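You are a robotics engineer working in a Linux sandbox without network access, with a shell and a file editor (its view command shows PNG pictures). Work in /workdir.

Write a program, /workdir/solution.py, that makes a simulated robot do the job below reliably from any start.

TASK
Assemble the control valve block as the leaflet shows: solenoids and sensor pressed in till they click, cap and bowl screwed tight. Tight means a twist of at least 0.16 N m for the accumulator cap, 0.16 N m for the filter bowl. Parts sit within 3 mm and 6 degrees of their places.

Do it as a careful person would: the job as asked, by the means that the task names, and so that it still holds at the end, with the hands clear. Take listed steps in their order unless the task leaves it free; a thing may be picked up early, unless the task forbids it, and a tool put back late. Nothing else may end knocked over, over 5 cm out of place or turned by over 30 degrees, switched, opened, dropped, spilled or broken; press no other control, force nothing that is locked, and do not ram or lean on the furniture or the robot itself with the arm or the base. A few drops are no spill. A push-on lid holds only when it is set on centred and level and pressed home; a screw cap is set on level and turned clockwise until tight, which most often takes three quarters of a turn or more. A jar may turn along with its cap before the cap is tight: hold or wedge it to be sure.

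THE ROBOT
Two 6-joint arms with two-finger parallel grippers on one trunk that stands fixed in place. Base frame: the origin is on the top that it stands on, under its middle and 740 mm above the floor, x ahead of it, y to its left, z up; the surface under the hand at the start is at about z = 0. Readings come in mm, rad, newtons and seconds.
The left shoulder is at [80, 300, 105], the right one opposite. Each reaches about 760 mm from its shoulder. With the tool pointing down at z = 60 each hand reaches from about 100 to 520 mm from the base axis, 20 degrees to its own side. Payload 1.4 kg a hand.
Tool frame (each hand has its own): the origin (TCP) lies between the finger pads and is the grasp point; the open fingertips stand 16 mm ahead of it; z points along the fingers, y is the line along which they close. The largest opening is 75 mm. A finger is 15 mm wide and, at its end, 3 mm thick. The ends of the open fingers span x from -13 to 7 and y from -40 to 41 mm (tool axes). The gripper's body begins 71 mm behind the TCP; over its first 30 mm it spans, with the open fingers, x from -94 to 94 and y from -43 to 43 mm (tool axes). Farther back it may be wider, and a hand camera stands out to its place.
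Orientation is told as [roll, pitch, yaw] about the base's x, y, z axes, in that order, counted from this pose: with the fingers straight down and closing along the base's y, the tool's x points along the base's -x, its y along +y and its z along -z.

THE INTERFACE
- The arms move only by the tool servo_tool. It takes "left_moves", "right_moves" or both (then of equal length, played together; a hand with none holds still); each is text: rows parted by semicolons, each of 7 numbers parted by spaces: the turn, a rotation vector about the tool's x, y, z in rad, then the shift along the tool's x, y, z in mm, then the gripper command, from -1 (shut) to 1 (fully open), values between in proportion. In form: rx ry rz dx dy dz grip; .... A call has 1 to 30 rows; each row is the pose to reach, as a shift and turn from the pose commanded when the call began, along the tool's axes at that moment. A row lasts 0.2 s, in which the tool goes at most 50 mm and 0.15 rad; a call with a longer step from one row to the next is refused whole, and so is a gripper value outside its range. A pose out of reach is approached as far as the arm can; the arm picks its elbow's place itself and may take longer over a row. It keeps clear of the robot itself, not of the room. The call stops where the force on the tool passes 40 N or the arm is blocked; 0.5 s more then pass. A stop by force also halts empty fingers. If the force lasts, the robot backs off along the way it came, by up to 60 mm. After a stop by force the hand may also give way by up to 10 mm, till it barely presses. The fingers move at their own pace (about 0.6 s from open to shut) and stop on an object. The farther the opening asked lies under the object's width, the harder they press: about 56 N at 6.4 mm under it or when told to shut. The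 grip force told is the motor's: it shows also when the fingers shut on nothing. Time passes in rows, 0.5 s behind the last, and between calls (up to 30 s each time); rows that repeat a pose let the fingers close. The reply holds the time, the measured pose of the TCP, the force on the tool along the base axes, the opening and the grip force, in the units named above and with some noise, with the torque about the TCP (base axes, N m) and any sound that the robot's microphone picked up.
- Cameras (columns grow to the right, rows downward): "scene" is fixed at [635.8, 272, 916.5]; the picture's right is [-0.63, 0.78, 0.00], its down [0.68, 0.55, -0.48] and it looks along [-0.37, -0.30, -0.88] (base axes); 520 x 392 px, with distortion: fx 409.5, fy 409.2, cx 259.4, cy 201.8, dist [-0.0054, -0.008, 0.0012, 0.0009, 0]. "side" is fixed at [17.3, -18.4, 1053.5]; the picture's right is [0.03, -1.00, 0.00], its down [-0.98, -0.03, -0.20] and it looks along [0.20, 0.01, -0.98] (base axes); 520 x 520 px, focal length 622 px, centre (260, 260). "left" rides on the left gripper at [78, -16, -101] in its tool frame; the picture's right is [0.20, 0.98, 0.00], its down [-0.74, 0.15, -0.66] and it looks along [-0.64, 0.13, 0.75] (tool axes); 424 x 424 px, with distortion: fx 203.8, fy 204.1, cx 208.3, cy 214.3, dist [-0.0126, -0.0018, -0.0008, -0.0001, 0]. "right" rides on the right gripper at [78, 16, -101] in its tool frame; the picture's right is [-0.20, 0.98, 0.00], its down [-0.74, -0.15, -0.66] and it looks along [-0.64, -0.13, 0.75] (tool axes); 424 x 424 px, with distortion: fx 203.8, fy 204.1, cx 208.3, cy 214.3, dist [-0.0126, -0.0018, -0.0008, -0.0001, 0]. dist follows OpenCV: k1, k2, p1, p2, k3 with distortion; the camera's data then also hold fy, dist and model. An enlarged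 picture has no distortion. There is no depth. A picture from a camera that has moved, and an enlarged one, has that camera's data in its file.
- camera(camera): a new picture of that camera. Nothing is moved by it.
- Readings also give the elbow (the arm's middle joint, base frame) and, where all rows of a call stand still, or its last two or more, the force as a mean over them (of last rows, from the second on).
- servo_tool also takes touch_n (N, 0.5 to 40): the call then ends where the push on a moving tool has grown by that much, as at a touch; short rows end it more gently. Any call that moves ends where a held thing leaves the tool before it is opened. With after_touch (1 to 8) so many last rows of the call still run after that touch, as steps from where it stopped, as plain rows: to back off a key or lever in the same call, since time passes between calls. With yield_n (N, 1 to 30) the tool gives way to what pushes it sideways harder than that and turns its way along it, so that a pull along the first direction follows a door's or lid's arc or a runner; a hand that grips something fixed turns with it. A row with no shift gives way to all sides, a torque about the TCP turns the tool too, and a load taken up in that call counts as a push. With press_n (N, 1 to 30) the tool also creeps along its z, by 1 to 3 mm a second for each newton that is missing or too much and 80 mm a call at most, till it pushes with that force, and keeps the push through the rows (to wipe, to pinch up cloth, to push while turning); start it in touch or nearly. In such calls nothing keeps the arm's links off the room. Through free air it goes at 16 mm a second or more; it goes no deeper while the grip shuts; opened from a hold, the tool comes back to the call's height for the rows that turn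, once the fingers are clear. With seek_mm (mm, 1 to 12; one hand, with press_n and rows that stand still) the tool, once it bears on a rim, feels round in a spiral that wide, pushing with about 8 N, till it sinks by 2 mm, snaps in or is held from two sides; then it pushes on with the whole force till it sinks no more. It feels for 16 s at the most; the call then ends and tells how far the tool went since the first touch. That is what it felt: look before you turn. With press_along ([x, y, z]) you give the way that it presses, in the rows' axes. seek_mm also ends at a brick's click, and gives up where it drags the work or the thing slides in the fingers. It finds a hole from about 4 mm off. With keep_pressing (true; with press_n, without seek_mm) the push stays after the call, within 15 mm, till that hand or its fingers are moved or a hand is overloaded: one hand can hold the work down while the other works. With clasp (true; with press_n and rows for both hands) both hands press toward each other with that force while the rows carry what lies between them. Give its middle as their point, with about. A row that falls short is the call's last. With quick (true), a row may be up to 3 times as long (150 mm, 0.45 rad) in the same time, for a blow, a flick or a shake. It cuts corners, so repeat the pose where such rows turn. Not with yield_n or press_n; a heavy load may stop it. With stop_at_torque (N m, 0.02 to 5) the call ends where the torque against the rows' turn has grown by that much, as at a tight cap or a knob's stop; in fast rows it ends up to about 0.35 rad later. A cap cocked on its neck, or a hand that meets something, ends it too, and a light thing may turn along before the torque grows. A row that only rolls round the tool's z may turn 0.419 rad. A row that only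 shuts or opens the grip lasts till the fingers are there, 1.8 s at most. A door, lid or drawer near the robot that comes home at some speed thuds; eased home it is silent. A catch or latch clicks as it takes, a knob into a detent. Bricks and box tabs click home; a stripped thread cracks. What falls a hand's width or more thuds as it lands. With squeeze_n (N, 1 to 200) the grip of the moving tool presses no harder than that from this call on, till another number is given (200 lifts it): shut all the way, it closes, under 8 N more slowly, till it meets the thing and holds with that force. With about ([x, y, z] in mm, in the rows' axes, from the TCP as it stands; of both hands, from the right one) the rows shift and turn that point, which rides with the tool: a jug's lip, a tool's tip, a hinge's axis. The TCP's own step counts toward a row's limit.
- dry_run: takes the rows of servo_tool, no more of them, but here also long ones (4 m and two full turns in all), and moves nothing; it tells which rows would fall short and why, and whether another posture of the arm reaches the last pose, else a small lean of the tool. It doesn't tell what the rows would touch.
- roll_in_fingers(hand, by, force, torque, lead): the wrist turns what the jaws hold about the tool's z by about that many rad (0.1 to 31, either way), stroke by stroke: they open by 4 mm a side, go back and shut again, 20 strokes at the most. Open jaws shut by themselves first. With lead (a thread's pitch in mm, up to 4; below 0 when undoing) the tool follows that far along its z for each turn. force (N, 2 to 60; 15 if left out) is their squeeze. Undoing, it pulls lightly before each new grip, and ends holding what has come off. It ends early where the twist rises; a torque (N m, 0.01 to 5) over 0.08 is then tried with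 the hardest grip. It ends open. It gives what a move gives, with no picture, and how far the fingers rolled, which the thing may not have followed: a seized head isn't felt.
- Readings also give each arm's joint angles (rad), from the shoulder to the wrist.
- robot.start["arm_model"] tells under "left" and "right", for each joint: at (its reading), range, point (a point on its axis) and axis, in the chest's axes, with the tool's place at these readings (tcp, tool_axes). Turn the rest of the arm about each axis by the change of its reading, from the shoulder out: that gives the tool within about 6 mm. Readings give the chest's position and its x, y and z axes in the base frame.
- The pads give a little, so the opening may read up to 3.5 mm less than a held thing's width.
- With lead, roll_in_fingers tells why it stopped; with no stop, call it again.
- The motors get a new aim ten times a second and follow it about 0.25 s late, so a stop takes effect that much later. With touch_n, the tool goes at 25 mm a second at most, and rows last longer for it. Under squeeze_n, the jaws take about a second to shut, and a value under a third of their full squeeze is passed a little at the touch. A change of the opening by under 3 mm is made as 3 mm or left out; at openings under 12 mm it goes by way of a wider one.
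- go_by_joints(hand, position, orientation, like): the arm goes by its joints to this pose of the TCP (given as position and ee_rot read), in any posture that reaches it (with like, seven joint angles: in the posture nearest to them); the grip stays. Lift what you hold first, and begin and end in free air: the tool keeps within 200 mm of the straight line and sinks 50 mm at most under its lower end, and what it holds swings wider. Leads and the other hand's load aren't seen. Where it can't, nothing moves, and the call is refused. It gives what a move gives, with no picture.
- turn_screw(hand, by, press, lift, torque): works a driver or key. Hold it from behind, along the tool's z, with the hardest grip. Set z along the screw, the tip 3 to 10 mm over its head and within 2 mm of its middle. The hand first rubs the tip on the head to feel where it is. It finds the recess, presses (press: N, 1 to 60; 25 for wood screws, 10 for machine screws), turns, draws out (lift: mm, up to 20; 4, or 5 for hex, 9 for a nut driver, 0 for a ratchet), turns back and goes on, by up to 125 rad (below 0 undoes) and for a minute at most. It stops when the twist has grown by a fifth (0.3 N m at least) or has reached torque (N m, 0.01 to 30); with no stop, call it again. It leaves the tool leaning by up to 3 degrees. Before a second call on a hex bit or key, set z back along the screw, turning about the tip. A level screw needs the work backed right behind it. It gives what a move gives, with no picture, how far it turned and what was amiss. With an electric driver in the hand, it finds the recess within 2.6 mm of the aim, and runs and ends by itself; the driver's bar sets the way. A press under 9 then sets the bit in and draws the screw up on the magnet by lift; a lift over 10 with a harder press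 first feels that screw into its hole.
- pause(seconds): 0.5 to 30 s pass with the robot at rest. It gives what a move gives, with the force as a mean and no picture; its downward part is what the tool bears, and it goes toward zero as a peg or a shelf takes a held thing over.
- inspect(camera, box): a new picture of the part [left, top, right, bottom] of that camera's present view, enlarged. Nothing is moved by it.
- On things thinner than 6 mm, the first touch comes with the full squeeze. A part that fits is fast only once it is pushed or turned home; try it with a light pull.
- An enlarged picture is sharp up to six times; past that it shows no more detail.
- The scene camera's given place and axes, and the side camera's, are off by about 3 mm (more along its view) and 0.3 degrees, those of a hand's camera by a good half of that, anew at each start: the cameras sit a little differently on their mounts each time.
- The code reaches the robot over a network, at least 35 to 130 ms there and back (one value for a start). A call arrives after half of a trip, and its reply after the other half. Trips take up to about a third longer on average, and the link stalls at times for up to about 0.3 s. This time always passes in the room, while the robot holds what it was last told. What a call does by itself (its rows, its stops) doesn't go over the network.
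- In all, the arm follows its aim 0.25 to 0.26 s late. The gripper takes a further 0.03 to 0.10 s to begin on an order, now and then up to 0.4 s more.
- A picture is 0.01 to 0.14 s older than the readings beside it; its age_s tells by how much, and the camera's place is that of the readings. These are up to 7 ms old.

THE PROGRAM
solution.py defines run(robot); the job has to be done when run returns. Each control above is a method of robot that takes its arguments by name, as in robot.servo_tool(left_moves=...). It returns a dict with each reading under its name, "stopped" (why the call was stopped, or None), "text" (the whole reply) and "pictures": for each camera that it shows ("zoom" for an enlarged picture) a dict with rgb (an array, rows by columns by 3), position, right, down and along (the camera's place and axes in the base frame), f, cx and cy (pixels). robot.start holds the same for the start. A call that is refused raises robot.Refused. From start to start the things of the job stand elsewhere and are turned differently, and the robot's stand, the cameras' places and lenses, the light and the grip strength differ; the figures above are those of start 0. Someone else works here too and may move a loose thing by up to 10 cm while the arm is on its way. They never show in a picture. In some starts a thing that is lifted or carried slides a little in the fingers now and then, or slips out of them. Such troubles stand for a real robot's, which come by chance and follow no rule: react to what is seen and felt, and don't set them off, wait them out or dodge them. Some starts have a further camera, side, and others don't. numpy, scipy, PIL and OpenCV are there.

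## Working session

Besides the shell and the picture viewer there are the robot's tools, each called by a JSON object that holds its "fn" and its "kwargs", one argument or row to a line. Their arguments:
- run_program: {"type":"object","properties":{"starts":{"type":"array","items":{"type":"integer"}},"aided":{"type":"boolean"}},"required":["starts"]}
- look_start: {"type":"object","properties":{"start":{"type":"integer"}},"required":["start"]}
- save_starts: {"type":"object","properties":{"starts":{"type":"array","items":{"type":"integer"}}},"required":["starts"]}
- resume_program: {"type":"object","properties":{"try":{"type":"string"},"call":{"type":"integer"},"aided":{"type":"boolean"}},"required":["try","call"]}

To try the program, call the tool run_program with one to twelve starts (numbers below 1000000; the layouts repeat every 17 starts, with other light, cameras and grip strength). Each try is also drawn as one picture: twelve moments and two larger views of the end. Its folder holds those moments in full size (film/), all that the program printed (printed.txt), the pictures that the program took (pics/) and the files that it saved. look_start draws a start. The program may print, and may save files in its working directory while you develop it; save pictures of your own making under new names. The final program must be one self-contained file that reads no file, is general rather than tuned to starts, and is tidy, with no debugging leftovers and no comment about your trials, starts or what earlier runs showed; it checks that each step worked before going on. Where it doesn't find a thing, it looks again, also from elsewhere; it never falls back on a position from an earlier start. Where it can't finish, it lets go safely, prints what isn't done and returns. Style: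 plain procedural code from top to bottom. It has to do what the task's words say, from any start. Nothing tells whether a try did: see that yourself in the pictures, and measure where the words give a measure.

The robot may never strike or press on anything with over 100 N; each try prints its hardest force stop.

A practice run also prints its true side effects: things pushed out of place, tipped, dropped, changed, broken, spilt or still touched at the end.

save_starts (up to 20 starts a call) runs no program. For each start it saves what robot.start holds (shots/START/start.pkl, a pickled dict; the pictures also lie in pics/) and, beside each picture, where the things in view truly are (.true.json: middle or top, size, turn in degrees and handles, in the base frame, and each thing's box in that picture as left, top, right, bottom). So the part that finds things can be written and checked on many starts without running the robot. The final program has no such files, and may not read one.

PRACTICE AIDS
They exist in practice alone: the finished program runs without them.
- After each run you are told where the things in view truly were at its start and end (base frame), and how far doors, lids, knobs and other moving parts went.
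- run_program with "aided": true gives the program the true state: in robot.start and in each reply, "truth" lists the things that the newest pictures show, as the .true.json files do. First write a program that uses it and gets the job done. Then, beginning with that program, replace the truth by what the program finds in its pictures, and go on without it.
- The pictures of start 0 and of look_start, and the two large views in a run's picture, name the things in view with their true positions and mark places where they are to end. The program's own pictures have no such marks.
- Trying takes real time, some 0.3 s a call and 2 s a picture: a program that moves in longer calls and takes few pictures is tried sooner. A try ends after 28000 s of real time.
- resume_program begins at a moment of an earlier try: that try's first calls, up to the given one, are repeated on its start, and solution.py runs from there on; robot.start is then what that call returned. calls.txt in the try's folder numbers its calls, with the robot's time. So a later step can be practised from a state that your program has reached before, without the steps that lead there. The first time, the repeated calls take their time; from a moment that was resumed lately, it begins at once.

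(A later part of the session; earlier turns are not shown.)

```bash
cd /workdir; cat src/f_work.py dev/shim.py
```

```text
# ---------------------------------------------------------------- taking a part

def check_hold(hand, view):
    """Measure how the part lies in the fingers; it may have slid or swung."""
    arm, here = S.arms[hand], hand_pose(hand)
    outline, T = part_outline(arm.held.kind), here @ arm.hold
    spread = spread_of(1.5, 0.02)
    starts = [raised(T, -slid) for slid in (0, 3, 6, 9, -3)]
    fit = best_fit(view, view.free, outline, starts, spread)
    if fit.share < 0.7:
        starts = [turned_about(shifted(each, aside * here[:3, 0]), carry(here, TIP / 2), angle * here[:3, 1])
                  for each in starts for aside in (0, 3, -3) for angle in (0, 0.1, -0.1, 0.2, -0.2, 0.3, -0.3)]
        other = best_fit(view, view.free, outline, starts, spread)
        fit = other if other.share > fit.share + 0.08 else fit
    note('hold', 'change', difference(fit.pose, T)[:3] @ here[:3, :3], difference(fit.pose, T)[3:] @ here[:3, :3] * 57, 'share %.2f' % fit.share, fit.matched, 'w', arm.width)
    if fit.share > 0.5:
        arm.hold = inverse(here) @ fit.pose


def take(hand, part, pick):
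    """Take a part at this pose, corrected by what the camera shows on the way down, and lift it."""
    arm, kind, planned = S.arms[hand], part.kind, part.pose
    above = top_of(part) - carry(pick, TIP)[2]

    def in_view(T):
        return share_in_view(hand, hand_pose(hand), part_hull(kind, T), part) > 0.7

    def grasp():
        T = turned_about(pick, planned[:3, 3], swing(planned[:3, 2], part.pose[:3, 2]))
        return shifted(T, part.pose[:3, 3] - planned[:3, 3])

    go_to(hand, over_pick(hand, part, pick), WIDTH[kind] + OPENING)
    if in_view(part.pose):
        place_at(part, examine(hand, part, 6)[1])
    if part.pose is None:
        raise Trouble('the %s is not where it was' % kind)
    if reach_margin(hand, grasp()) < -0.03 or hand_gap(hand, grasp(), arm.width, posts(skip=part)) < -1:
        raise Trouble('the %s needs another grasp' % kind)
    settle(hand, raised(grasp(), above + 8), 1.5)
    move(hand, raised(grasp(), 3))
    T = examine(hand, part, 3)[1] if in_view(part.pose) else None
    part.pose = part.pose if T is None else T
    settle(hand, raised(grasp(), 1), 0.8)
    set_grip(hand, 0)
    note('width', arm.width)
    if not -4.5 < arm.width - WIDTH[kind] < 1.5:
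        set_grip(hand, WIDTH[kind] + OPENING)
        raise Trouble('the fingers missed the %s' % kind)
    arm.held, arm.hold, part.pose = part, inverse(hand_pose(hand)) @ part.pose, None
    rise(hand, 40)
    if in_view(hand_pose(hand) @ arm.hold):
        check_hold(hand, close_up(hand, kind, hand_pose(hand) @ arm.hold))


def lower(hand, start, depth):
    """Lower the tool from a pose by so much, or till it is held up. Gives how far it has come."""
    aim, aside = max(0.0, start[2, 3] - hand_pose(hand)[2, 3]), np.zeros(3)
    while True:
        way = hand_pose(hand)[:3, 3] - start[:3, 3]
        note('   lower', way, 'lag %.1f' % (aim + way[2]), S.arms[hand].force)
        if -way[2] > depth - 1 or aim + way[2] > 6:
            return -way[2]
        aim += np.clip(depth + way[2], 2, 4)
        aside = np.clip(aside - 0.3 * way * [1, 1, 0], -1.5, 1.5)
        move(hand, shifted(start, aside - aim * UP), 3)


def let_go(hand, T, opening=8.0):
    """Ease off, open the fingers and draw them up off the part, which is then at T."""
    arm = S.arms[hand]
    move(hand, hand_pose(hand))
    part, arm.held = arm.held, None
    place_at(part, T)
    set_grip(hand, WIDTH[part.kind] + opening)
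    rise(hand, top_of(part) + 18 - carry(hand_pose(hand), TIP)[2])


def set_down(hand, quarters=0, *first):
    """Set the held part on the table, so many quarter turns from upright if that can be done."""
    arm, part = S.arms[hand], S.arms[hand].held

    def choose(first):
        arm.held = None
        found = next(chain(*[landings(hand, part, arm.hold, turns, first) for turns in (quarters, 0, 1, 2)]), None)
        arm.held = part
        if found is None:
            raise Trouble('there is no place for the %s' % part.kind)
        return found

    way, landing = choose(first)
    travel(hand, raised(landing, 30))
    check_hold(hand, close_up(hand, part.kind, hand_pose(hand) @ arm.hold))
    same, landing = choose([way])
    if same[0] is not way[0]:
        travel(hand, raised(landing, 30))
    settle(hand, raised(landing, 12), 1.5)
    lower(hand, raised(landing, 12), 22)
    note('set down', (hand_pose(hand) @ arm.hold)[:3, 3], (hand_pose(hand) @ arm.hold)[:3, 2])
    let_go(hand, at_rest(part.kind, hand_pose(hand) @ arm.hold), OPENING)


# ---------------------------------------------------------------- putting it in

def seat_of(kind, place):
    """A part's place on the block, with heights over the block's face.

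    Those of its foot: at the first rim, safely inside, when let go, and home. sunk is how much of it is hidden then.
    """
    first, inside, free, home, sunk = {
        'piston': (10, 5, -5, -12, 23), 'cap': (22, 9, 2, 0, 0), 'cartridge': (10, 5, 1, 0, 11),
        'bowl': (45, 9, 2, 0, 0), 'sensor': (0, -3, -7, -12, 12), 'solenoid': (16, -1.5, -4, -6, 6),
    }.get(kind, (0, -22, -33, -40, 38))
    return SimpleNamespace(kind=kind, place=np.array([*place, 0.0]), first=first, inside=inside, free=free, home=home,
                           sunk=sunk, part=None)


def seated(seat, level):
    return block_pose() @ pose(seat.place + level * UP)


def posts_round(seat):
    """What stands in the way round a seat."""
    cylinders = posts(skip=seat.part)
    return cylinders[np.linalg.norm(cylinders[:, :2] - seated(seat, 0)[:2, 3], axis=1) > 3]


def pose_for(hand, block, foot):
    """The tool pose, yawed as it is now, that stands the held part upright with its foot at a point of the block."""
    here = hand_pose(hand)
    T = here @ S.arms[hand].hold
    here = turned_about(here, T[:3, 3], swing(T[:3, 2], block[:3, 2]))
    return shifted(here, carry(block, foot) - T[:3, 3])


def regard(hand, seat):
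    """Look at the held part and its seat together. Gives the block's pose as seen from here."""
    arm = S.arms[hand]
    kind, T = arm.held.kind, hand_pose(hand) @ arm.hold
    whole = snap(hand)
    mouth = carry(block_pose(), seat.place + seat.first * UP)
    close = snap(hand, (carry(T, 0.8 * HEIGHT[kind] * UP) + mouth) / 2, HEIGHT[kind] + 45)
    block = sight_block(whole, [close], [SimpleNamespace(kind=kind, pose=T)])
    check_hold(hand, close)
    note('regard', None if block is None else difference(block, block_pose()) * [1, 1, 1, 57, 57, 57])
    return block_pose() if block is None else block


def feel_round(hand):
    """Circle the tool a little while what it holds bears on a rim."""
    aim, angles = S.arms[hand].aim, np.arange(1, 27) * np.pi / 4
    spiral = [shifted(aim, min(1.5 + a / 6, 4) * about_z(a)[:, 0]) for a in angles]
    send(hand, spiral + [aim, aim], pushing=True)


def insert(hand, seat):
    """Bring the held part into its seat. Gives the height of its foot."""
    arm = S.arms[hand]
    part, arm.held = arm.held, None
    lean = np.arctan2(-arm.hold[0, 2], -arm.hold[2, 2])
    T = best_place(hand, part, seat, carry(inverse(arm.hold), TIP)[2], lean)[1]
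    arm.held = part
    if T is None:
        raise Trouble('the %s cannot be put in as it is held' % part.kind)
    travel(hand, raised(T, seat.first - seat.home + 20))
    block, top = regard(hand, seat), seat.first + 4
    for aside in [np.zeros(3)] * 2 + list(circle((0, 0, 0), 1.5, 4)[0]):
        settle(hand, pose_for(hand, block, seat.place + (top + 1) * UP), 1.0)
        block = regard(hand, seat)
        start = pose_for(hand, block, seat.place + aside + top * UP)
        settle(hand, start)
        level = top - lower(hand, start, top - seat.free)
        if level >= seat.inside:
            note('level %.1f' % level, 'FEEL')
            feel_round(hand)
            level = top - lower(hand, start, top - seat.free)
        note('level %.1f' % level, 'STALL' if level >= seat.inside else '')
        if level < seat.inside:
            return level
        move(hand, start)
    raise Trouble('the %s does not go in' % part.kind)


def seated_level(hand, seat):
    """How high the foot of a part stands in its seat; None if it is not seen upright there."""
    whole, close = snap(hand), close_up(hand, seat.kind, seated(seat, seat.home + 4))
    block = sight_block(whole, [close])
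    block = block_pose() if block is None else block
    starts = [block @ pose(seat.place + z * UP) for z in np.arange(seat.home, max(seat.inside, seat.home + 11), 2.5)]
    fit = best_fit(close, clear_mask(close, seat.part), part_outline(seat.kind, seat.sunk), starts,
                   spread_of([1, 1, 2], [0.02, 0.02, 1e-4]))
    T = inverse(block) @ fit.pose
    note('seat', seat.kind, T[:3, 3] - seat.place - seat.home * UP, T[:2, 2] * 57, 'share %.2f' % fit.share, fit.matched)
    if fit.share < 0.45 or tilt_of(T) > 0.08 or np.hypot(*(T[:3, 3] - seat.place)[:2]) > 2.5:
        return None
    seat.part.pose, seat.part.fitted = seated(seat, T[2, 3]), True
    return T[2, 3]


def checked_level(hand, seat):
    level = seated_level(hand, seat)
    if level is None:
        raise Trouble('the %s does not sit in its place' % seat.kind)
    return level


def look_again(seat):
    """After a trouble: the level of the part if it is in its seat after all, or else None."""
    part, points = seat.part, part_hull(seat.kind, seated(seat, seat.home))
    if np.linalg.norm((part.last - points.mean(0))[:2]) > 40:
        return None
    look = best_look(points[points[:, 2] > BLOCK_TOP + NECK_TOP], part)
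    if look is None:
        raise Trouble('the place of the %s cannot be seen' % seat.kind)
    go_to(*look)
    level = seated_level(look[0], seat)
    if level is None:
        part.pose, part.fitted = None, False
    return level


def press_top(seat, level, force):
    """Press on a part in its seat with the shut fingers. Gives the hand."""
    tip = carry(seated(seat, level), HEIGHT[seat.kind] * UP)
    ways = [(*best_yaw(hand, tip, lean, 0, (-8, 20), posts_round(seat)), hand) for hand in HANDS for lean in (0.1, 0.3)]
    _, T, hand = max(ways, key=lambda way: way[0] - np.linalg.norm(tip - arm_base(way[2])) / 50)
    if T is None:
        raise Trouble('there is no room to press the %s' % seat.kind)
    go_to(hand, raised(T, 20))
    sight_block(snap(hand))
    T = shifted(T, carry(seated(seat, level), HEIGHT[seat.kind] * UP) - tip)
    settle(hand, raised(T, 6), 0.8)
    lower(hand, raised(T, 6), 6 + level - seat.home)
    push_down(hand, force)
    rise(hand, 35)
    return hand


# ---------------------------------------------------------------- screwing

PITCH = 1.5
TIGHT = 0.45        # N m; well over what is asked, since the joints' friction shows in the reading


def plan_strokes(seat, tip):
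    """The hand, its lean and the yaws from which and to which it can turn a part about the upright."""
    cylinders, best = posts_round(seat), (0, None)
    for lean in (0.0, 0.15, 0.3):
        for hand in sorted(HANDS, key=lambda h: np.linalg.norm(tip - arm_base(h))):
            first = None
            for yaw in np.arange(1.6, -1.61, -0.1):
                good = merit_of(hand, stance(hand, tip, yaw, lean), WIDTH[seat.kind] + 12, (0, 8), cylinders) > 6
                first = None if not good else yaw if first is None else first
                if good and first - yaw > best[0] + 0.3 * (best[1] is not None and best[1][:2] != (hand, lean)):
                    best = (first - yaw, (hand, lean, first, yaw))
    if best[0] < 0.6:
        raise Trouble('there is no room to turn the %s' % seat.kind)
    return best[1]


def stroke(hand, tip, lean, first, last):
    """Turn what the fingers hold clockwise, bearing lightly on it. Gives the twist at the end."""
    arm, yaw = S.arms[hand], first
    while yaw > last and arm.torque[2] < TIGHT:
        yaw -= 0.3 if arm.torque[2] < 0.11 else 0.04
        yaw = max(yaw, last)
        T = stance(hand, tip - (2.5 + PITCH * (first - yaw) / (2 * np.pi)) * UP, yaw, lean)
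        reply = follow(hand, [T], 10)
        note('   turn %.2f' % yaw, difference(T, hand_pose(hand))[[0, 1, 2, 5]] * [1, 1, 1, 1000], arm.torque[2], arm.force, arm.width)
        if reply['stopped']:
            raise Trouble('the turn was stopped')
    twist = arm.torque[2]
    move(hand, hand_pose(hand))
    return twist


def screw_tight(seat, level):
    """Screw a cap or bowl down, stroke by stroke, till it is both tight and home."""
    height, width = GRASPS[seat.kind][0] + 1, WIDTH[seat.kind]
    hand, lean, first, last = plan_strokes(seat, carry(seated(seat, 0), height * UP))
    note('screw', hand, lean, first, last)
    over = raised(stance(hand, carry(seated(seat, level), height * UP), first, lean), HEIGHT[seat.kind] - height)
    go_to(hand, within_reach(hand, raised(over, 18)), width + 12)
    settle(hand, within_reach(hand, raised(over, 6)), 1.5)
    for _ in range(int(36 / (first - last)) + 1):
        tip = carry(seated(seat, level), height * UP)
        follow(hand, arc(hand, hand_pose(hand), stance(hand, tip, first, lean)), 14)
        settle(hand, stance(hand, tip, first, lean), 1.0)
        set_grip(hand, 0)
        twist = stroke(hand, tip, lean, first, last) if abs(S.arms[hand].width - width) < 4 else 0.0
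        set_grip(hand, width + 12)
        level = checked_level(hand, seat)
        if twist >= TIGHT and level < seat.home + 3:
            rise(hand, HEIGHT[seat.kind] - height + 18)
            return
    raise Trouble('the %s does not get tight' % seat.kind)


# ---------------------------------------------------------------- the job

STEPS = [('piston', ACCUMULATOR), ('cap', ACCUMULATOR), ('cartridge', FILTER), ('bowl', FILTER),
         ('sensor', SENSOR_PORT), *BORES.items(), *[('solenoid', place) for place in BORES.values()]]
SCREWED, PRESSED = ('cap', 'bowl'), ('sensor', 'solenoid')
FIRM, LIGHT = 32.0, 10.0        # N


def fetch(seat):
    """Get a part for this seat into a hand that can put it in, by way of the table if need be. Gives the hand."""
    part = min([part for part in S.parts if part.kind == seat.kind and not part.fitted],
               key=lambda part: (part.pose is not None, np.linalg.norm(part.last - seated(seat, 0)[:3, 3])))
    seat.part = part
    for _ in range(4):
        locate(part)
        hand, pick, *landing = plan_fetch(part, seat)
        note('=====', seat.kind, hand, joint_angles(hand, pick), landing)
        take(hand, part, pick)
        if not landing:
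            return hand
        set_down(hand, *landing)
    raise Trouble('the %s does not stay upright' % seat.kind)


def is_home(seat, level):
    return level <= seat.home + 2.5 and (S.clicked or seat.kind not in PRESSED)


def fit_part(seat):
    """Do what is still missing at a seat, and check it."""
    level = None if seat.part is None else look_again(seat)
    if level is None:
        hand = fetch(seat)
        S.clicked = False
        level = insert(hand, seat)
        if seat.kind in PRESSED:
            push_down(hand, FIRM)
        let_go(hand, seated(seat, level if seat.kind in SCREWED else seat.home))
        level = checked_level(hand, seat)
    if seat.kind in SCREWED:
        screw_tight(seat, level)
    elif not is_home(seat, level):
        hand = press_top(seat, level, FIRM if seat.kind in PRESSED else LIGHT)
        if not is_home(seat, checked_level(hand, seat)):
            raise Trouble('the %s does not go home' % seat.kind)


def get_clear():
    """After a step has failed: ease off, draw the hand up, and set down what it holds."""
    hand = S.working
    arm = S.arms[hand]
    ease_off(hand)
    if arm.held is None and arm.grip < arm.width - 5:
        set_grip(hand, min(arm.width + 12, 75))
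    lowest = carry(hand_pose(hand), TIP)[2] - (0 if arm.held is None else 45)
    rise(hand, np.clip(125 - lowest, 5, 90))
    if arm.held is not None:
        set_down(hand)


def put_down_here(hand):
    """The last resort for what a hand still holds: lower it till it rests on something, and let go."""
    arm, here = S.arms[hand], hand_pose(hand)
    lower(hand, here, part_hull(arm.held.kind, here @ arm.hold)[:, 2].min() + 5)
    let_go(hand, hand_pose(hand) @ arm.hold, OPENING)


def attempt(action, *arguments, tries):
    """Try an action so many times, getting clear after each trouble. Gives whether it worked."""
    for _ in range(tries):
        checkpoint()
        try:
            action(*arguments)
            return True
        except Exception as trouble:
            print('Trouble:', trouble)
            note('TROUBLE', trouble, '' if isinstance(trouble, Trouble) else _tb.format_exc())
            if action is not get_clear and not attempt(get_clear, tries=3):
                break
    return False


def run(robot):
    begin(robot)
    seats = [seat_of(kind, place) for kind, place in STEPS]
    if attempt(survey, tries=2):
        note('block', S.estimate[:3], len(S.holders))
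        while seats and attempt(fit_part, seats[0], tries=6):
            seats.pop(0)
    if S.arms[S.working].held is not None:
        attempt(put_down_here, S.working, tries=1)
    attempt(park, S.working, tries=2)
    print('Not done: ' + ', '.join(seat.kind for seat in seats) if seats else 'All parts are fitted.')

# ---------------- dev recorder (not part of the final program) ----------------
import pickle as _pk, time as _tm, traceback as _tb
_LOG = open('notes.txt', 'w')
np.set_printoptions(precision=2, suppress=True, linewidth=250)
def note(*a): print(S.robot.n, *a, file=_LOG, flush=True)
def checkpoint():
    d = {k: v for k, v in vars(S).items() if k != 'robot'}
    _pk.dump(d, open('state_%d.pkl' % S.robot.n, 'wb'))
class _Rec:
    def __init__(s, robot):
        s._r = robot; s.start = robot.start; s.Refused = robot.Refused; s.log = []; s.n = 0
        s._add('start', {}, robot.start, 0)
    def _add(s, name, kw, r, dt):
        d = {k: v for k, v in r.items() if k != 'pictures'}
        d['cams'] = {c: {k: v for k, v in p.items() if k != 'rgb'} for c, p in dict(r.get('pictures') or {}).items()} if name in ('start', 'camera', 'inspect') else {}
        s.log.append((s.n, name, kw, d, dt))
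    def __getattr__(s, name):
        f = getattr(s._r, name)
        def g(**kw):
            t = _tm.time(); s.n += 1
            r = f(**kw)
            s._add(name, kw, r, _tm.time() - t)
            return r
        return g
_run = run
def run(robot):
    rec = _Rec(robot)
    try:
        _run(rec)
    except Exception:
        print(_tb.format_exc())
    finally:
        _pk.dump(rec.log, open('log.pkl', 'wb'))
```

```bash
cd /workdir; for s in 63 52 61 74 55; do echo "#### $s"; grep "=====\|TROUBLE\|!! [^N]\|dry\|STALL\|spotted\|search\|^[0-9]* block" runs/029_start$s/notes.txt | cut -c1-220; done
```

```text
#### 63
57    spotted cartridge [445.   210.54   0.  ] 0.60
57    spotted bowl [433.   129.54   0.  ] 0.56
57    spotted cap [130.    72.54   0.  ] 0.55
57    spotted green [ 403.   -152.46    0.  ] 0.53
57    spotted solenoid [ 439.   -230.46    0.  ] 0.52
57    spotted solenoid [ 157.   -434.46    0.  ] 0.51
57    spotted solenoid [ 112.   -167.46    0.  ] 0.51
57    spotted piston [ 97.   186.54   0.  ] 0.47
57    spotted blue [325.   108.54   0.  ] 0.47
57    spotted red [247.   177.54   0.  ] 0.42
57    spotted solenoid [ 481.   -395.46    0.  ] 0.36
57    spotted sensor [ 238.   -368.46    0.  ] 0.33
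57    spotted yellow [247.   138.54   0.  ] 0.33
57 block [ 295.63 -147.46    0.  ] 136
63    dry 16 9 right hand would fall short: row 16, 17, 18, 19, 20, 21, 22, 23, 24, 25 (row 16: the arm would meet the other arm; short by 34.0 mm and 0.035 rad; no clear posture reaches the last pose from here)
64    dry 16 9 right hand would fall short: row 18, 19, 20, 21, 22, 23, 24, 25 (row 18: the arm would meet the robot's body; short by 12.0 mm and 0.0 rad; no clear posture reaches the last pose from here)
67    dry 14 9 left hand would fall short: row 20, 21 (row 20: the arm would meet the robot's body; short by 4.0 mm and 0.0 rad; another posture of the arm reaches the last pose)
69    dry 16 9 right hand would fall short: row 18, 19, 20, 21, 22, 23, 24, 25 (row 18: the arm would meet the robot's body; short by 10.0 mm and 0.0 rad; no clear posture reaches the last pose from here)
71    dry 14 9 left hand would fall short: row 15, 16, 17, 18, 19, 20, 21, 22, 23 (row 15: the arm would meet the robot's body; short by 4.0 mm and 0.0 rad; no clear posture reaches the last pose from here; it does 
72    dry 14 9 left hand would fall short: row 12, 13, 14, 15, 16, 17, 18, 19, 20, 21, 22, 23 (row 12: joint 4, 6 at its end (1 is at the shoulder); short by 15.0 mm and 2.95 rad; another posture of the arm reaches 
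73    dry 14 9 left hand would fall short: row 17, 18, 19, 20, 21, 22 (row 17: the arm would meet the robot's body; short by 9.0 mm and 0.0 rad; no clear posture reaches the last pose from here; it does with the too
75    dry 16 9 right hand would fall short: row 18, 19, 20, 21, 22, 23, 24, 25 (row 18: the arm would meet the robot's body; short by 11.0 mm and 0.0 rad; no clear posture reaches the last pose from here)
76    dry 16 9 right hand would fall short: row 16, 17, 18, 19, 20, 21, 22, 23, 24, 25 (row 16: the arm would meet the other arm; short by 15.0 mm and 0.017 rad; no clear posture reaches the last pose from here)
77    dry 16 9 right hand would fall short: row 16, 18, 19, 20, 21, 22, 23, 24, 25 (row 16: the arm would meet the other arm; short by 29.0 mm and 4.294 rad; no clear posture reaches the last pose from here)
79    dry 14 9 left hand would fall short: row 16, 17, 18, 19, 20, 21, 22, 23 (row 16: the arm would meet the robot's body; short by 4.0 mm and 0.0 rad; no clear posture reaches the last pose from here; it does with
80    dry 14 9 left hand would fall short: row 11, 12, 13, 14, 15, 16, 17, 18, 19, 20, 21, 22, 23 (row 11: joint 4, 6 at its end (1 is at the shoulder); short by 20.0 mm and 2.88 rad; another posture of the arm reac
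82    dry 16 9 right hand would fall short: row 15, 16, 17, 18, 19, 20, 21, 22, 23, 24, 25 (row 15: the arm would meet the other arm; short by 12.0 mm and 0.017 rad; no clear posture reaches the last pose from here)
83    dry 16 9 right hand would fall short: row 16, 17, 18, 19, 20, 21, 22, 23, 24, 25 (row 16: the arm would meet the other arm; short by 32.0 mm and 0.035 rad; no clear posture reaches the last pose from here)
84    dry 16 9 right hand would fall short: row 18, 19, 20, 21, 22, 23, 24, 25 (row 18: the arm would meet the robot's body; short by 11.0 mm and 0.0 rad; no clear posture reaches the last pose from here)
85    dry 16 9 right hand would fall short: row 16, 17, 18, 19, 20, 21, 22, 23, 24, 25 (row 16: the arm would meet the other arm; short by 16.0 mm and 0.017 rad; no clear posture reaches the last pose from here)
86    dry 16 9 right hand would fall short: row 16, 18, 19, 20, 21, 22, 23, 24, 25 (row 16: the arm would meet the other arm; short by 29.0 mm and 0.035 rad; no clear posture reaches the last pose from here)
87    dry 16 9 right hand would fall short: row 16, 17, 18, 19, 20, 21, 22, 23, 24, 25 (row 16: the arm would meet the other arm; short by 38.0 mm and 0.035 rad; no clear posture reaches the last pose from here)
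89    dry 14 9 left hand would fall short: row 11, 12, 13, 14, 15, 16, 17, 18, 19, 20, 21, 22, 23 (row 11: joint 4, 6 at its end (1 is at the shoulder); short by 19.0 mm and 2.723 rad; another posture of the arm rea
91    dry 16 9 right hand would fall short: row 16, 18, 19, 20, 21, 22, 23, 24, 25 (row 16: the arm would meet the other arm; short by 34.0 mm and 0.035 rad; no clear posture reaches the last pose from here)
93    dry 14 9 left hand would fall short: row 16, 17, 18, 19, 20, 21, 22, 23 (row 16: the arm would meet the robot's body; short by 6.0 mm and 0.0 rad; no clear posture reaches the last pose from here; it does with
94    dry 14 9 left hand would fall short: row 15, 16, 17, 18, 19, 20, 21, 22, 23 (row 15: the arm would meet the robot's body; short by 9.0 mm and 0.0 rad; no clear posture reaches the last pose from here; it does 
96    dry 16 9 right hand would fall short: row 16, 17, 18, 19, 20, 21, 22, 23, 24, 25 (row 16: the arm would meet the other arm; short by 13.0 mm and 0.017 rad; no clear posture reaches the last pose from here)
98    dry 14 9 left hand would fall short: row 16, 17, 18, 19, 20, 21, 22, 23 (row 16: the arm would meet the robot's body; short by 4.0 mm and 0.0 rad; no clear posture reaches the last pose from here; it does with
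100    dry 16 9 right hand would fall short: row 15, 16, 17, 18, 19, 20, 21, 22, 23, 24, 25 (row 15: the arm would meet the other arm; short by 19.0 mm and 0.017 rad; no clear posture reaches the last pose from here)
101    dry 16 9 right hand would fall short: row 18, 19, 20, 21, 22, 23, 24, 25 (row 18: the arm would meet the robot's body; short by 11.0 mm and 0.0 rad; no clear posture reaches the last pose from here)
102    dry 16 9 right hand would fall short: row 18, 19, 20, 21, 22, 23, 24, 25 (row 18: the arm would meet the robot's body; short by 13.0 mm and 0.0 rad; no clear posture reaches the last pose from here)
103    dry 16 9 right hand would fall short: row 13, 14, 15, 16, 17, 18, 19, 20, 21, 22, 23, 24, 25 (row 13: joint 4 at its end (1 is at the shoulder); short by 49.0 mm and 3.91 rad; no clear posture reaches the last
105    dry 14 9 left hand would fall short: row 12, 13, 14, 15, 16, 17, 18, 19, 20, 21, 22, 23 (row 12: joint 4, 6 at its end (1 is at the shoulder); short by 14.0 mm and 3.124 rad; another posture of the arm reaches
106    dry 14 9 left hand would fall short: row 12, 13, 14, 15, 16, 17, 18, 19, 20, 21, 22, 23 (row 12: joint 4, 6 at its end (1 is at the shoulder); short by 17.0 mm and 3.124 rad; no clear posture reaches the last 
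107    dry 20 9 left hand would fall short: row 16, 17, 18, 19, 20, 21, 22, 23, 24, 25, 26, 27, 28, 29 (row 16: joint 4, 6 at its end (1 is at the shoulder); short by 13.0 mm and 2.827 rad; another posture of the arm
108    dry 14 9 left hand would fall short: row 10, 11, 12, 13, 14, 15, 16, 17, 18, 19, 20, 21, 22, 23 (row 10: joint 4, 6 at its end (1 is at the shoulder); short by 20.0 mm and 2.758 rad; no clear posture reaches t
110    dry 16 9 right hand would fall short: row 18, 19, 20, 21, 22, 23, 24, 25 (row 18: the arm would meet the robot's body; short by 11.0 mm and 0.0 rad; no clear posture reaches the last pose from here)
111    dry 16 9 right hand would fall short: row 18, 19, 20, 21, 22, 23, 24, 25 (row 18: the arm would meet the robot's body; short by 9.0 mm and 0.0 rad; no clear posture reaches the last pose from here)
112    dry 16 9 right hand would fall short: row 18, 19, 20, 21, 22, 23, 24, 25 (row 18: the arm would meet the robot's body; short by 13.0 mm and 0.0 rad; no clear posture reaches the last pose from here)
113    dry 16 9 right hand would fall short: row 15, 16, 17, 18, 19, 20, 21, 22, 23, 24, 25 (row 15: the arm would meet the other arm; short by 4.0 mm and 0.0 rad; no clear posture reaches the last pose from here)
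114    dry 16 9 right hand would fall short: row 16, 17, 18, 19, 20, 21, 22, 23, 24, 25 (row 16: the arm would meet the other arm; short by 33.0 mm and 0.035 rad; no clear posture reaches the last pose from here)
115    dry 16 9 right hand would fall short: row 15, 18, 19, 20, 21, 22, 23, 24, 25 (row 15: joint 4 at its end (1 is at the shoulder); short by 49.0 mm and 3.822 rad; another posture of the arm reaches the last pose
117    dry 14 9 left hand would fall short: row 17, 18, 19, 20, 21, 22 (row 17: the arm would meet the robot's body; short by 9.0 mm and 0.0 rad; another posture of the arm reaches the last pose)
118    dry 14 9 left hand would fall short: row 20, 21 (row 20: the arm would meet the robot's body; short by 6.0 mm and 0.0 rad; another posture of the arm reaches the last pose)
120    dry 16 9 right hand would fall short: row 15, 18, 19, 20, 21, 22, 23, 24, 25 (row 15: joint 4 at its end (1 is at the shoulder); short by 49.0 mm and 3.77 rad; no clear posture reaches the last pose from here;
121    dry 16 9 right hand would fall short: row 18, 19, 20, 21, 22, 23, 24, 25 (row 18: the arm would meet the robot's body; short by 8.0 mm and 0.0 rad; no clear posture reaches the last pose from here; it does wit
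122    dry 16 9 right hand would fall short: row 18, 19, 20, 21, 22, 23, 24, 25 (row 18: the arm would meet the robot's body; short by 10.0 mm and 0.0 rad; no clear posture reaches the last pose from here)
123    dry 16 9 right hand would fall short: row 13, 14, 15, 16, 17, 18, 19, 20, 21, 22, 23, 24, 25 (row 13: joint 4 at its end (1 is at the shoulder); short by 55.0 mm and 4.398 rad; no clear posture reaches the las
124    dry 16 9 right hand would fall short: row 13, 14, 15, 16, 17, 18, 19, 20, 21, 22, 23, 24, 25 (row 13: joint 4 at its end (1 is at the shoulder); short by 52.0 mm and 4.206 rad; no clear posture reaches the las
125    dry 16 9 right hand would fall short: row 18, 19, 20, 21, 22, 23, 24, 25 (row 18: the arm would meet the robot's body; short by 13.0 mm and 0.0 rad; no clear posture reaches the last pose from here)
126    dry 16 9 right hand would fall short: row 13, 14, 15, 16, 17, 18, 19, 20, 21, 22, 23, 24, 25 (row 13: joint 4 at its end (1 is at the shoulder); short by 62.0 mm and 4.992 rad; no clear posture reaches the las
128    dry 14 9 left hand would fall short: row 17, 18, 19, 20, 21, 22, 23 (row 17: the arm would meet the robot's body; short by 9.0 mm and 0.0 rad; no clear posture reaches the last pose from here; it does with the
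130    dry 16 9 right hand would fall short: row 14, 17, 18, 19, 20, 21, 22, 23, 24, 25 (row 14: joint 4 at its end (1 is at the shoulder); short by 47.0 mm and 3.683 rad; no clear posture reaches the last pose from 
132    dry 14 9 left hand would fall short: row 15, 16, 17, 18, 19, 20, 21, 22, 23 (row 15: the arm would meet the robot's body; short by 17.0 mm and 0.0 rad; no clear posture reaches the last pose from here)
134    dry 16 9 right hand would fall short: row 18, 19, 20, 21, 22, 23, 24, 25 (row 18: the arm would meet the robot's body; short by 11.0 mm and 0.0 rad; no clear posture reaches the last pose from here)
136 ===== piston left [ 1.03 -0.41  2.51  1.04  1.58  0.56] [0, (array([145.  , -57.46,   0.  ]), np.float64(-1.1102230246251565e-15))]
164 ===== piston right [ 1.23 -0.19  2.36  0.6   1.57  0.  ] []
203 ===== cap right [ 1.38  0.29  1.9   0.59  1.52 -0.15] []
359 ===== cartridge left [ 0.23  0.22  1.97  0.45  1.57 -0.  ] []
393 ===== bowl right [ 0.86  0.94  0.82  0.87  1.58 -0.  ] []
553 ===== sensor right [-0.29 -0.44  2.51  0.78  1.8   0.64] []
596 ===== green right [ 0.41  0.48  1.5   1.06  1.57 -0.  ] []
636 ===== red right [1.2  0.8  0.99 0.98 1.57 0.  ] []
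676 ===== blue right [0.99 0.67 1.22 0.88 1.57 0.  ] []
716 ===== yellow right [ 1.17  0.62  1.29  0.86  1.57 -0.  ] []
756 ===== solenoid right [ 1.32 -0.65  2.61  0.94  1.86  0.84] []
804 ===== solenoid right [ 0.15  0.31  1.82  0.67  1.4  -0.45] []
850 ===== solenoid right [-0.73 -0.68  2.65  0.8   1.92  0.74] []
853 TROUBLE the solenoid is not where it was 
863 search solenoid [ 158.95 -433.87   25.9 ] 135 4
868 ===== solenoid right [-1.61  0.53  1.82  1.29  1.33  0.42] [0, (array([145.  , -57.89,   0.  ]), np.float64(-1.1102230246251565e-15))]
884    !! stopped in row 4 (right hand): the force on the tool passed its limit at 55 N (the readings are from after the stop) (hand on the robot's body); the commanded pose is now the measured one True [] 27.4 [ 0.6 -0.
884 TROUBLE the right hand was stopped 
890 TROUBLE the right hand is held up 
896    !! stopped in row 3 (right hand): the force on the tool passed its limit at 54 N (the readings are from after the stop) (hand on the robot's body); the commanded pose is now the measured one True [] 27.4 [ 0.6 -0.
896 TROUBLE the right hand was stopped 
902 TROUBLE the right hand is held up 
#### 52
50    spotted bowl [121.    18.19   0.  ] 0.59
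50    spotted cap [148.   282.19   0.  ] 0.59
50    spotted cartridge [472.    24.19   0.  ] 0.57
50    spotted solenoid [127.   -44.81   0.  ] 0.54
50    spotted solenoid [427.   -26.81   0.  ] 0.53
50    spotted blue [178.   -50.81   0.  ] 0.52
50    spotted solenoid [181.     3.19   0.  ] 0.52
50    spotted green [385.   228.19   0.  ] 0.49
50    spotted solenoid [ 295.   -248.81    0.  ] 0.47
50    spotted red [253.   273.19   0.  ] 0.42
50    spotted piston [ 436.   -107.81    0.  ] 0.40
50    spotted sensor [ 163.   -239.81    0.  ] 0.40
50    spotted yellow [253.   234.19   0.  ] 0.31
50 block [304.66 -51.81   0.  ] 76
55 ===== piston right [0.47 0.43 1.67 0.68 1.57 0.  ] []
93 ===== cap left [-0.19 -0.33  2.55  1.09  1.48  0.48] []
251 ===== cartridge right [0.67 0.88 0.92 0.97 1.57 0.  ] []
287 ===== bowl left [ 1.35 -0.07  2.24  0.6   1.51 -0.15] []
446 ===== sensor right [ 0.32 -0.62  2.58  1.17  1.2  -1.55] []
488 ===== green left [0.23 0.09 2.03 0.65 1.57 0.  ] []
528 ===== red left [ 0.18 -0.47  2.46  0.8   1.7   0.32] []
568 ===== blue right [ 1.1  -0.13  2.24  0.68  1.45 -0.31] []
611 ===== yellow left [ 0.36 -0.43  2.44  0.77  1.64  0.16] []
651 ===== solenoid left [1.19 0.06 2.14 0.57 1.57 0.  ] []
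696 ===== solenoid right [ 1.31 -0.16  2.34  0.59  1.57 -0.  ] []
699 TROUBLE the solenoid is not where it was 
710 search solenoid [126.84 -44.52  25.87] 135 4
713 TROUBLE the solenoid cannot be reached 
721 ===== solenoid right [ 0.61  0.62  1.37  0.89  1.31 -0.75] []
768 ===== solenoid right [ 0.21 -0.38  2.54  0.49  1.57  0.  ] []
810 TROUBLE the solenoid cannot be reached 
815 TROUBLE the solenoid cannot be reached 
820 TROUBLE the solenoid cannot be reached 
825 TROUBLE the solenoid cannot be reached 
830 TROUBLE the solenoid cannot be reached 
835 TROUBLE the solenoid cannot be reached 
#### 61
57    spotted bowl [361.   108.47   0.  ] 0.58
57    spotted cartridge [  94.   -455.53    0.  ] 0.57
57    spotted cap [ 76.   -95.53   0.  ] 0.54
57    spotted solenoid [ 163.   -206.53    0.  ] 0.53
57    spotted solenoid [ 379.   -518.53    0.  ] 0.51
57    spotted solenoid [ 325.   -326.53    0.  ] 0.49
57    spotted piston [178.   -98.53   0.  ] 0.44
57    spotted green [235.   123.47   0.  ] 0.42
57    spotted blue [424.    -8.53   0.  ] 0.41
57    spotted red [265.   174.47   0.  ] 0.38
57    spotted sensor [ 235.   -386.53    0.  ] 0.35
57    spotted yellow [262.   135.47   0.  ] 0.32
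57    spotted solenoid [ 370.   -278.53    0.  ] 0.15
57 block [ 312.05 -150.53    0.  ] 38
63 ===== piston right [ 1.04 -0.29  2.44  0.62  1.57  0.  ] []
101 ===== cap right [ 1.41 -0.35  2.5   0.73  1.3  -0.8 ] []
259 ===== cartridge right [-1.26 -0.61  2.59  0.87  1.8   0.66] []
289 TROUBLE the cartridge does not sit in its place 
307 search cartridge [ 342.97 -158.86   78.5 ] 135 6
341 search cartridge [ 342.97 -158.86   78.5 ] 240 10
383 search cartridge [ 342.97 -158.86   78.5 ] 2000 17
388 ===== cartridge left [ 1.21  0.07  2.14  0.95  0.95 -1.61] []
405 TROUBLE the left hand is held up 
425 ===== cartridge right [ 1.16 -0.37  2.48  0.65  1.57 -0.  ] []
442 TROUBLE the right hand is held up 
461 ===== cartridge right [ 1.23 -0.21  2.37  0.6   1.57 -0.  ] []
478 TROUBLE the right hand is held up 
484 TROUBLE the right hand is held up 
502 ===== cartridge right [ 1.19 -0.19  2.36  0.62  1.45 -0.31] []
518 TROUBLE the right hand is held up 
537 ===== cartridge right [ 1.26 -0.19  2.36  0.62  1.69  0.31] []
553 TROUBLE the right hand is held up 
#### 74
57    spotted bowl [349.   187.25   0.  ] 0.65
57    spotted solenoid [ 217.   -436.75    0.  ] 0.58
57    spotted cartridge [355.    70.25   0.  ] 0.57
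57    spotted solenoid [ 226.   -307.75    0.  ] 0.55
57    spotted solenoid [  73.   -130.75    0.  ] 0.54
57    spotted cap [94.   79.25  0.  ] 0.51
57    spotted green [373.   -28.75   0.  ] 0.50
57    spotted blue [154.    61.25   0.  ] 0.48
57    spotted red [211.   226.25   0.  ] 0.48
57    spotted solenoid [ 376.   -103.75    0.  ] 0.47
57    spotted sensor [ 130.   -247.75    0.  ] 0.43
57    spotted piston [ 385.   -187.75    0.  ] 0.42
57    spotted yellow [211.   187.25   0.  ] 0.41
57 block [260.9  -98.75   0.01] 24
63 ===== piston right [0.34 0.14 2.04 0.59 1.57 0.  ] []
107 ===== cap left [ 1.31 -0.16  2.35  0.89  1.2  -1.45] []
275 ===== cartridge right [0.91 0.63 1.34 0.81 1.68 0.3 ] []
310 ===== bowl left [0.38 0.01 2.16 0.59 1.58 0.  ] []
479    dry 18 9 right hand would fall short: row 19 (row 19: the arm would meet the robot's body; short by 3.0 mm and 0.0 rad; another posture of the arm reaches the last pose)
480    dry 18 9 right hand would fall short: row 18, 19, 20, 21, 24, 25, 26 (row 18: the arm would meet the robot's body; short by 16.0 mm and 0.017 rad; another posture of the arm reaches the last pose)
481    dry 18 9 right hand would fall short: row 18, 19, 20, 21, 22, 23, 24, 25, 26, 27 (row 18: the arm would meet the robot's body; short by 6.0 mm and 0.017 rad; no clear posture reaches the last pose from here; i
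482    dry 18 9 right hand would fall short: row 19, 20, 21, 22, 23, 24, 25, 26, 27 (row 19: the arm would meet the robot's body; short by 20.0 mm and 0.035 rad; no clear posture reaches the last pose from here; it d
483 ===== sensor right [-0.06 -0.19  2.51  1.18  1.38  0.48] [0, (array([ 320.  , -463.85,    0.  ]), np.float64(-1.2000000000000004))]
493 TROUBLE the right hand is held up 
501    dry 18 9 right hand would fall short: row 18 (row 18: the arm would meet the robot's body; short by 4.0 mm and 0.017 rad; another posture of the arm reaches the last pose)
501 ===== sensor right [ 0.12 -0.12  2.46  1.19  1.42  0.36] [0, (array([ 320.  , -463.84,    0.  ]), np.float64(-1.2000000000000004))]
511 TROUBLE the right hand is held up 
519 ===== sensor right [-0.05 -0.19  2.51  1.18  1.38  0.48] [0, (array([ 320.  , -463.84,    0.  ]), np.float64(-1.2000000000000004))]
547 ===== sensor right [-0.56  0.    2.18  0.59  1.57 -0.  ] []
589 ===== green left [ 0.8   0.53  1.44  0.8   1.57 -0.  ] []
633 ===== red left [ 0.52 -0.58  2.51  0.89  1.76  0.49] []
673 ===== blue right [1.31 0.23 1.86 0.68 1.57 0.  ] []
717 ===== yellow right [ 1.27  0.77  1.03  0.96  1.57 -0.  ] []
762 ===== solenoid left [ 0.88  0.88  0.91  1.08  1.31 -0.75] []
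809 ===== solenoid right [ 1.58 -0.55  2.58  0.82  1.81  0.66] []
854 ===== solenoid right [ 0.11 -0.72  2.67  0.77  1.85  0.55] []
897    dry 10 9 right hand would fall short: row 17 (row 17: the arm would meet the robot's body; short by 4.0 mm and 0.0 rad; another posture of the arm reaches the last pose)
898 ===== solenoid right [-0.68 -0.39  2.5   0.68  1.69  0.31] []
#### 55
50    spotted cartridge [244.   342.71   0.  ] 0.60
50    spotted bowl [445.   324.71   0.  ] 0.59
50    spotted cap [181.    24.71   0.  ] 0.55
50    spotted red [256.   276.71   0.  ] 0.54
50    spotted blue [151.   -32.29   0.  ] 0.52
50    spotted solenoid [ 409.   -383.29    0.  ] 0.52
50    spotted solenoid [448.   -92.29   0.  ] 0.51
50    spotted green [166.   249.71   0.  ] 0.50
50    spotted solenoid [ 481.   -275.29    0.  ] 0.50
50    spotted yellow [256.   234.71   0.  ] 0.46
50    spotted solenoid [ 220.   -176.29    0.  ] 0.44
50    spotted sensor [ 241.   -350.29    0.  ] 0.44
50    spotted piston [439.   201.71   0.  ] 0.35
50 block [306.11 -48.29   0.01] 82
56 ===== piston left [ 0.26  0.31  1.83  0.63  1.57 -0.  ] []
95 ===== cap right [1.22 0.17 2.04 0.56 1.58 0.  ] []
104    !! stopped in row 4 (right hand): the held thing left the tool; the commanded pose is now the measured one False [] 0.0 [-0.5 -1.1 -1.4]
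104 TROUBLE the cap slipped out of the fingers 
115 search cap [181.93  22.07  47.47] 135 4
121 ===== cap right [1.22 0.17 2.04 0.58 1.69 0.3 ] []
285 ===== cartridge left [-0.12 -0.41  2.49  0.85  1.88  0.97] []
321 ===== bowl left [-0.06  0.28  1.85  0.64  1.57 -0.  ] []
483 ===== sensor right [-0.2  -0.46  2.52  0.78  1.8   0.65] []
529 ===== green left [ 0.65 -0.64  2.53  1.24  1.94  1.55] []
572 ===== red left [ 0.16 -0.46  2.46  0.8   1.69  0.32] []
613 ===== blue right [ 1.24 -0.1   2.22  0.65  1.57  0.  ] []
654 ===== yellow left [ 0.34 -0.43  2.44  0.77  1.63  0.16] []
701 ===== solenoid right [ 0.47  0.51  1.54  0.76  1.41 -0.45] []
751 ===== solenoid right [ 0.74 -0.38  2.49  0.74  1.8   0.64] []
762    !! stopped in row 4 (right hand): the held thing left the tool; the commanded pose is now the measured one False [] 0.0 [ 0.6 -0.1 -2. ]
762 TROUBLE the solenoid slipped out of the fingers 
772 search solenoid [ 220.31 -174.22   61.85] 135 4
777 ===== solenoid right [ 0.79 -0.52  2.6   0.64  1.84  0.52] []
822    !! stopped in row 2 (right hand): the force on the tool passed its limit at 43 N (the readings are from after the stop); the commanded pose is now the measured one False [] 27.3 [-1.8 -2.5  2.6]
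852 ===== solenoid right [ 0.06  0.32  1.86  0.47  1.58 -0.  ] []
902 ===== solenoid right [-0.24  0.19  1.98  0.6   1.57  0.  ] []
```

```bash
cd /workdir; sed -n '1,30p' runs/029_start61/notes.txt | cut -c1-200; awk '$1>=252 && $1<=420' runs/029_start61/notes.txt | cut -c1-200
```

```text
57    spotted bowl [361.   108.47   0.  ] 0.58
57    spotted cartridge [  94.   -455.53    0.  ] 0.57
57    spotted cap [ 76.   -95.53   0.  ] 0.54
57    spotted solenoid [ 163.   -206.53    0.  ] 0.53
57    spotted solenoid [ 379.   -518.53    0.  ] 0.51
57    spotted solenoid [ 325.   -326.53    0.  ] 0.49
57    spotted piston [178.   -98.53   0.  ] 0.44
57    spotted green [235.   123.47   0.  ] 0.42
57    spotted blue [424.    -8.53   0.  ] 0.41
57    spotted red [265.   174.47   0.  ] 0.38
57    spotted sensor [ 235.   -386.53    0.  ] 0.35
57    spotted yellow [262.   135.47   0.  ] 0.32
57    spotted solenoid [ 370.   -278.53    0.  ] 0.15
57 block [ 312.05 -150.53    0.  ] 38
60 shift piston merit 0.47 [ 0.  -1.5  0. ]
61 measure piston moved [ 0.05  0.94 -0.49] at [178.05 -99.09  16.51] [-0.  0.  1.] share 0.92 254
63 ===== piston right [ 1.04 -0.29  2.44  0.62  1.57  0.  ] []
65 shift piston merit 0.44 [0. 0. 0.]
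66 measure piston moved [ 0.49  0.28 -0.01] at [178.54 -98.81  16.51] [-0.  0.  1.] share 0.94 248
67    settle [ 0.02 -0.45 -0.31 -0.01  0.    0.19]
69 shift piston merit 0.34 [0. 0. 0.]
70 measure piston moved [ 0.38 -0.05  0.17] at [178.92 -98.86  16.67] [-0.  0.  1.] share 0.91 236
71    settle [-0.15  0.14  0.63  0.04 -0.02 -0.32]
72 width 22.6
74 hold change [-0.31 -0.84 -0.04] [-0.3   0.11  0.12] share 0.95 156 w 22.6
77 hold change [-0.08  0.31  0.61] [-0.05  0.05  0.02] share 0.94 154 w 22.6
77 regard [ 0.87 -1.11 -0.42 -0.05 -0.   -0.29]
78    settle [ 0.4   1.24  1.31  0.07 -0.3   0.22]
79    settle [-0.68  0.34  0.59  0.34 -0.03 -0.04]
81 hold change [-0.12  0.33 -0.38] [ 0.05  0.03 -0.02] share 0.99 157 w 22.6
253 seat cap [-0.42  0.41  1.23] [-0.2  0.2] share 0.96 152
256 shift cartridge merit 0.18 [0. 3. 0.]
257 measure cartridge moved [-0.24 -2.47  0.86] at [  93.76 -455.     23.36] [-0.  0.  1.] share 0.72 179
257    other [  93.75 -454.96   23.7 ] [-0.    0.01  1.  ] share 0.75 187
259 ===== cartridge right [-1.26 -0.61  2.59  0.87  1.8   0.66] []
261 shift cartridge merit 0.17 [ 0.  -1.5  0. ]
262 measure cartridge moved [0.66 1.47 1.35] at [  94.42 -455.03   24.71] [-0.  0.  1.] share 0.64 153
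262    other [  94.5  -454.88   27.  ] [0.03 0.06 1.  ] share 0.66 157
263    settle [ 0.28 -1.03 -0.49 -0.13 -0.2   0.24]
265 shift cartridge merit 0.12 [1.5 3.  0. ]
266 measure cartridge moved [-1.55 -3.2  -2.14] at [  94.37 -455.23   22.56] [-0.  0.  1.] share 0.69 160
266    other [  94.17 -455.55   22.56] [0.   0.01 1.  ] share 0.73 170
267    settle [-0.21 -0.29  0.45 -0.34  0.21  0.12]
268 width 27.4
270 hold change [-5.21 -0.94  0.25] [-0.22 -5.85  0.07] share 0.56 78 w 27.4
273 hold change [ 0.68 -0.37  2.91] [-0.44  4.69  0.14] share 0.57 97 w 27.4
273 regard [-0.22  0.25 -0.07  0.02  0.03  0.07]
274    settle [ 2.56 -0.51  3.92  0.77 -0.68 -0.19]
275    settle [0.94 0.18 0.64 0.2  0.05 0.09]
277 hold change [ 0.01  0.21 -0.01] [ 0.16 -0.15 -0.06] share 0.56 84 w 27.4
277 regard [-0.   -0.23  0.14  0.03 -0.02 -0.01]
278    settle [ 0.56  0.3   1.03 -0.13 -0.28 -0.04]
279    settle [-0.81  0.49 -1.2   0.06 -0.18  0.04]
280    settle [ 0.37  0.3   0.22 -0.12  0.18  0.03]
280    lower [-0.37 -0.3  -0.22] lag 0.0 [-0.5 -1.  -1.6]
281    lower [ 0.34  0.29 -2.12] lag 2.1 [0.1 0.  0.1]
282    lower [ 0.78 -0.02 -6.61] lag 1.6 [ 1.6  1.7 -0.3]
283    lower [ 0.52  0.26 -9.81] lag 2.4 [ 0.3  0.  -0.9]
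284    lower [  0.85   0.75 -12.21] lag 3.2 [ 0.1 -0.8  1.5]
284 level 1.8 
289 seat cartridge [-0.16  0.25 -0.19] [-0.24  0.31] share 0.31 53
289 TROUBLE the cartridge does not sit in its place 
294 seat cartridge [ 0.03 -0.12  2.17] [0.17 0.18] share 0.28 50
307 search cartridge [ 342.97 -158.86   78.5 ] 135 6
307    candidate cartridge merit 0.18 [ 331.   -275.81   34.5 ] [0. 0. 1.]
310 shift cartridge merit 0.03 [-0.  0.  0.]
311 measure cartridge moved [-0.26  1.75  0.49] at [ 330.74 -274.06   34.99] [0. 0. 1.] share 0.36 47
311    other [ 331.56 -274.04   31.89] [-0.18  0.01  0.98] share 0.50 52
311    candidate cartridge merit 0.10 [ 271.   -227.81   78.5 ] [0. 0. 1.]
313 shift cartridge merit 0.05 [-12.  -10.5   0. ]
314 measure cartridge moved [1.83 1.53 0.44] at [ 260.83 -236.79   78.94] [-0. -0.  1.] share 0.17 42
314    other [ 260.48 -236.73   78.95] [-0.   -0.02  1.  ] share 0.17 42
314    candidate cartridge merit 0.10 [ 346.   -278.81   34.5 ] [0. 0. 1.]
316 shift cartridge merit 0.04 [0. 0. 0.]
317 measure cartridge moved [-0.54  0.62 -0.15] at [ 345.46 -278.2    34.35] [-0.  0.  1.] share 0.33 40
317    other [ 347.62 -280.39   33.24] [-0.1  -0.11  0.99] share 0.41 47
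317    candidate cartridge merit 0.10 [ 271.   -185.81   78.5 ] [0. 0. 1.]
319 shift cartridge merit 0.04 [-0. -0.  0.]
320 measure cartridge moved [-1.03  0.62  0.11] at [ 269.97 -185.2    78.61] [0. 0. 1.] share 0.14 33
320    other [ 270.82 -185.29   77.28] [ 0.07 -0.18  0.98] share 0.16 38
341 search cartridge [ 342.97 -158.86   78.5 ] 240 10
341    candidate cartridge merit 0.09 [ 328.   -302.88   22.5 ] [0. 0. 1.]
344 shift cartridge merit 0.01 [ 0. -0.  0.]
345 measure cartridge moved [ 0.7  -0.94 -0.12] at [ 328.7  -303.82   22.38] [-0.  0.  1.] share 0.12 19
345    other [ 327.09 -300.38   21.68] [-0.03  0.23  0.97] share 0.28 49
345    candidate cartridge merit 0.07 [244.   -86.88  34.5 ] [0. 0. 1.]
347 shift cartridge merit 0.02 [0. 0. 0.]
348 measure cartridge moved [-0.36  0.41 -0.45] at [243.64 -86.47  34.05] [-0.  0.  1.] share 0.12 29
348    other [245.6  -85.62  35.19] [-0.19  0.15  0.97] share 0.19 40
383 search cartridge [ 342.97 -158.86   78.5 ] 2000 17
383    candidate cartridge merit 0.48 [91.   27.17 22.5 ] [0. 0. 1.]
385 shift cartridge merit 0.58 [-1.5 -1.5  0. ]
386 measure cartridge moved [ 0.73 -0.08 -1.22] at [90.23 25.59 21.28] [-0. -0.  1.] share 0.92 230
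388 ===== cartridge left [ 1.21  0.07  2.14  0.95  0.95 -1.61] []
390 shift cartridge merit 0.41 [ 0.  -1.5  0. ]
391 measure cartridge moved [0.18 0.38 0.19] at [90.41 24.47 21.48] [-0.  0.  1.] share 0.85 197
392    settle [ 0.71  0.26  0.36 -0.08 -0.06 -0.03]
394 shift cartridge merit 0.41 [-1.5 -1.5  0. ]
395 measure cartridge moved [2.44 1.39 0.24] at [91.36 24.36 21.72] [-0.  0.  1.] share 0.93 221
396    settle [-0.94  0.03  0.33  0.2   0.08  0.02]
397    settle [-0.02  0.06  0.36 -0.2   0.05 -0.08]
398 width 26.6
400 hold change [-0.89 -0.19  0.47] [ 0.09 -0.17 -0.06] share 0.87 129 w 26.6
403 hold change [ 0.56 -0.13 -0.32] [-0.09  0.23  0.07] share 0.86 127 w 26.6
403 regard [ 1.33  0.7  -0.72  0.08  0.01  0.19]
404    !! None True [] 26.6 [0.3 0.2 3.3]
404    settle [ -1.51  10.44 -22.     3.85   1.74   0.47]
405    !! None True [] 26.6 [-1.5 -0.5 10. ]
405 TROUBLE the left hand is held up 
407    !! None True [] 26.6 [-1.9  2.3  0.5]
409 hold change [-0.53  0.2  -0.07] [ 0.04 -0.13 -0.03] share 0.86 128 w 26.6
410    settle [-2.03 -7.71  4.8  -2.33 -0.22 -0.89]
411    settle [ 0.35 -0.8   2.16 -0.48 -0.1   0.13]
411    lower [-0.35  0.8  -2.16] lag 0.0 [-0.1  0.8 -0.1]
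412    lower [ 0.58 -0.99 -4.65] lag 1.5 [0.4 0.3 0.6]
413    lower [ -0.24  -0.28 -10.  ] lag 0.2 [ 1.  -2.5  0.4]
414    lower [  0.5   -0.36 -12.15] lag 2.0 [0.  0.5 0. ]
415    lower [  1.19  -2.22 -12.6 ] lag 5.6 [-0.1  0.7  0.6]
416    lower [  1.15  -4.69 -12.76] lag 9.4 [0.4 0.7 1.8]
416 set down [ 146.86 -102.35   -0.48] [-0.01  0.02  1.  ]
```

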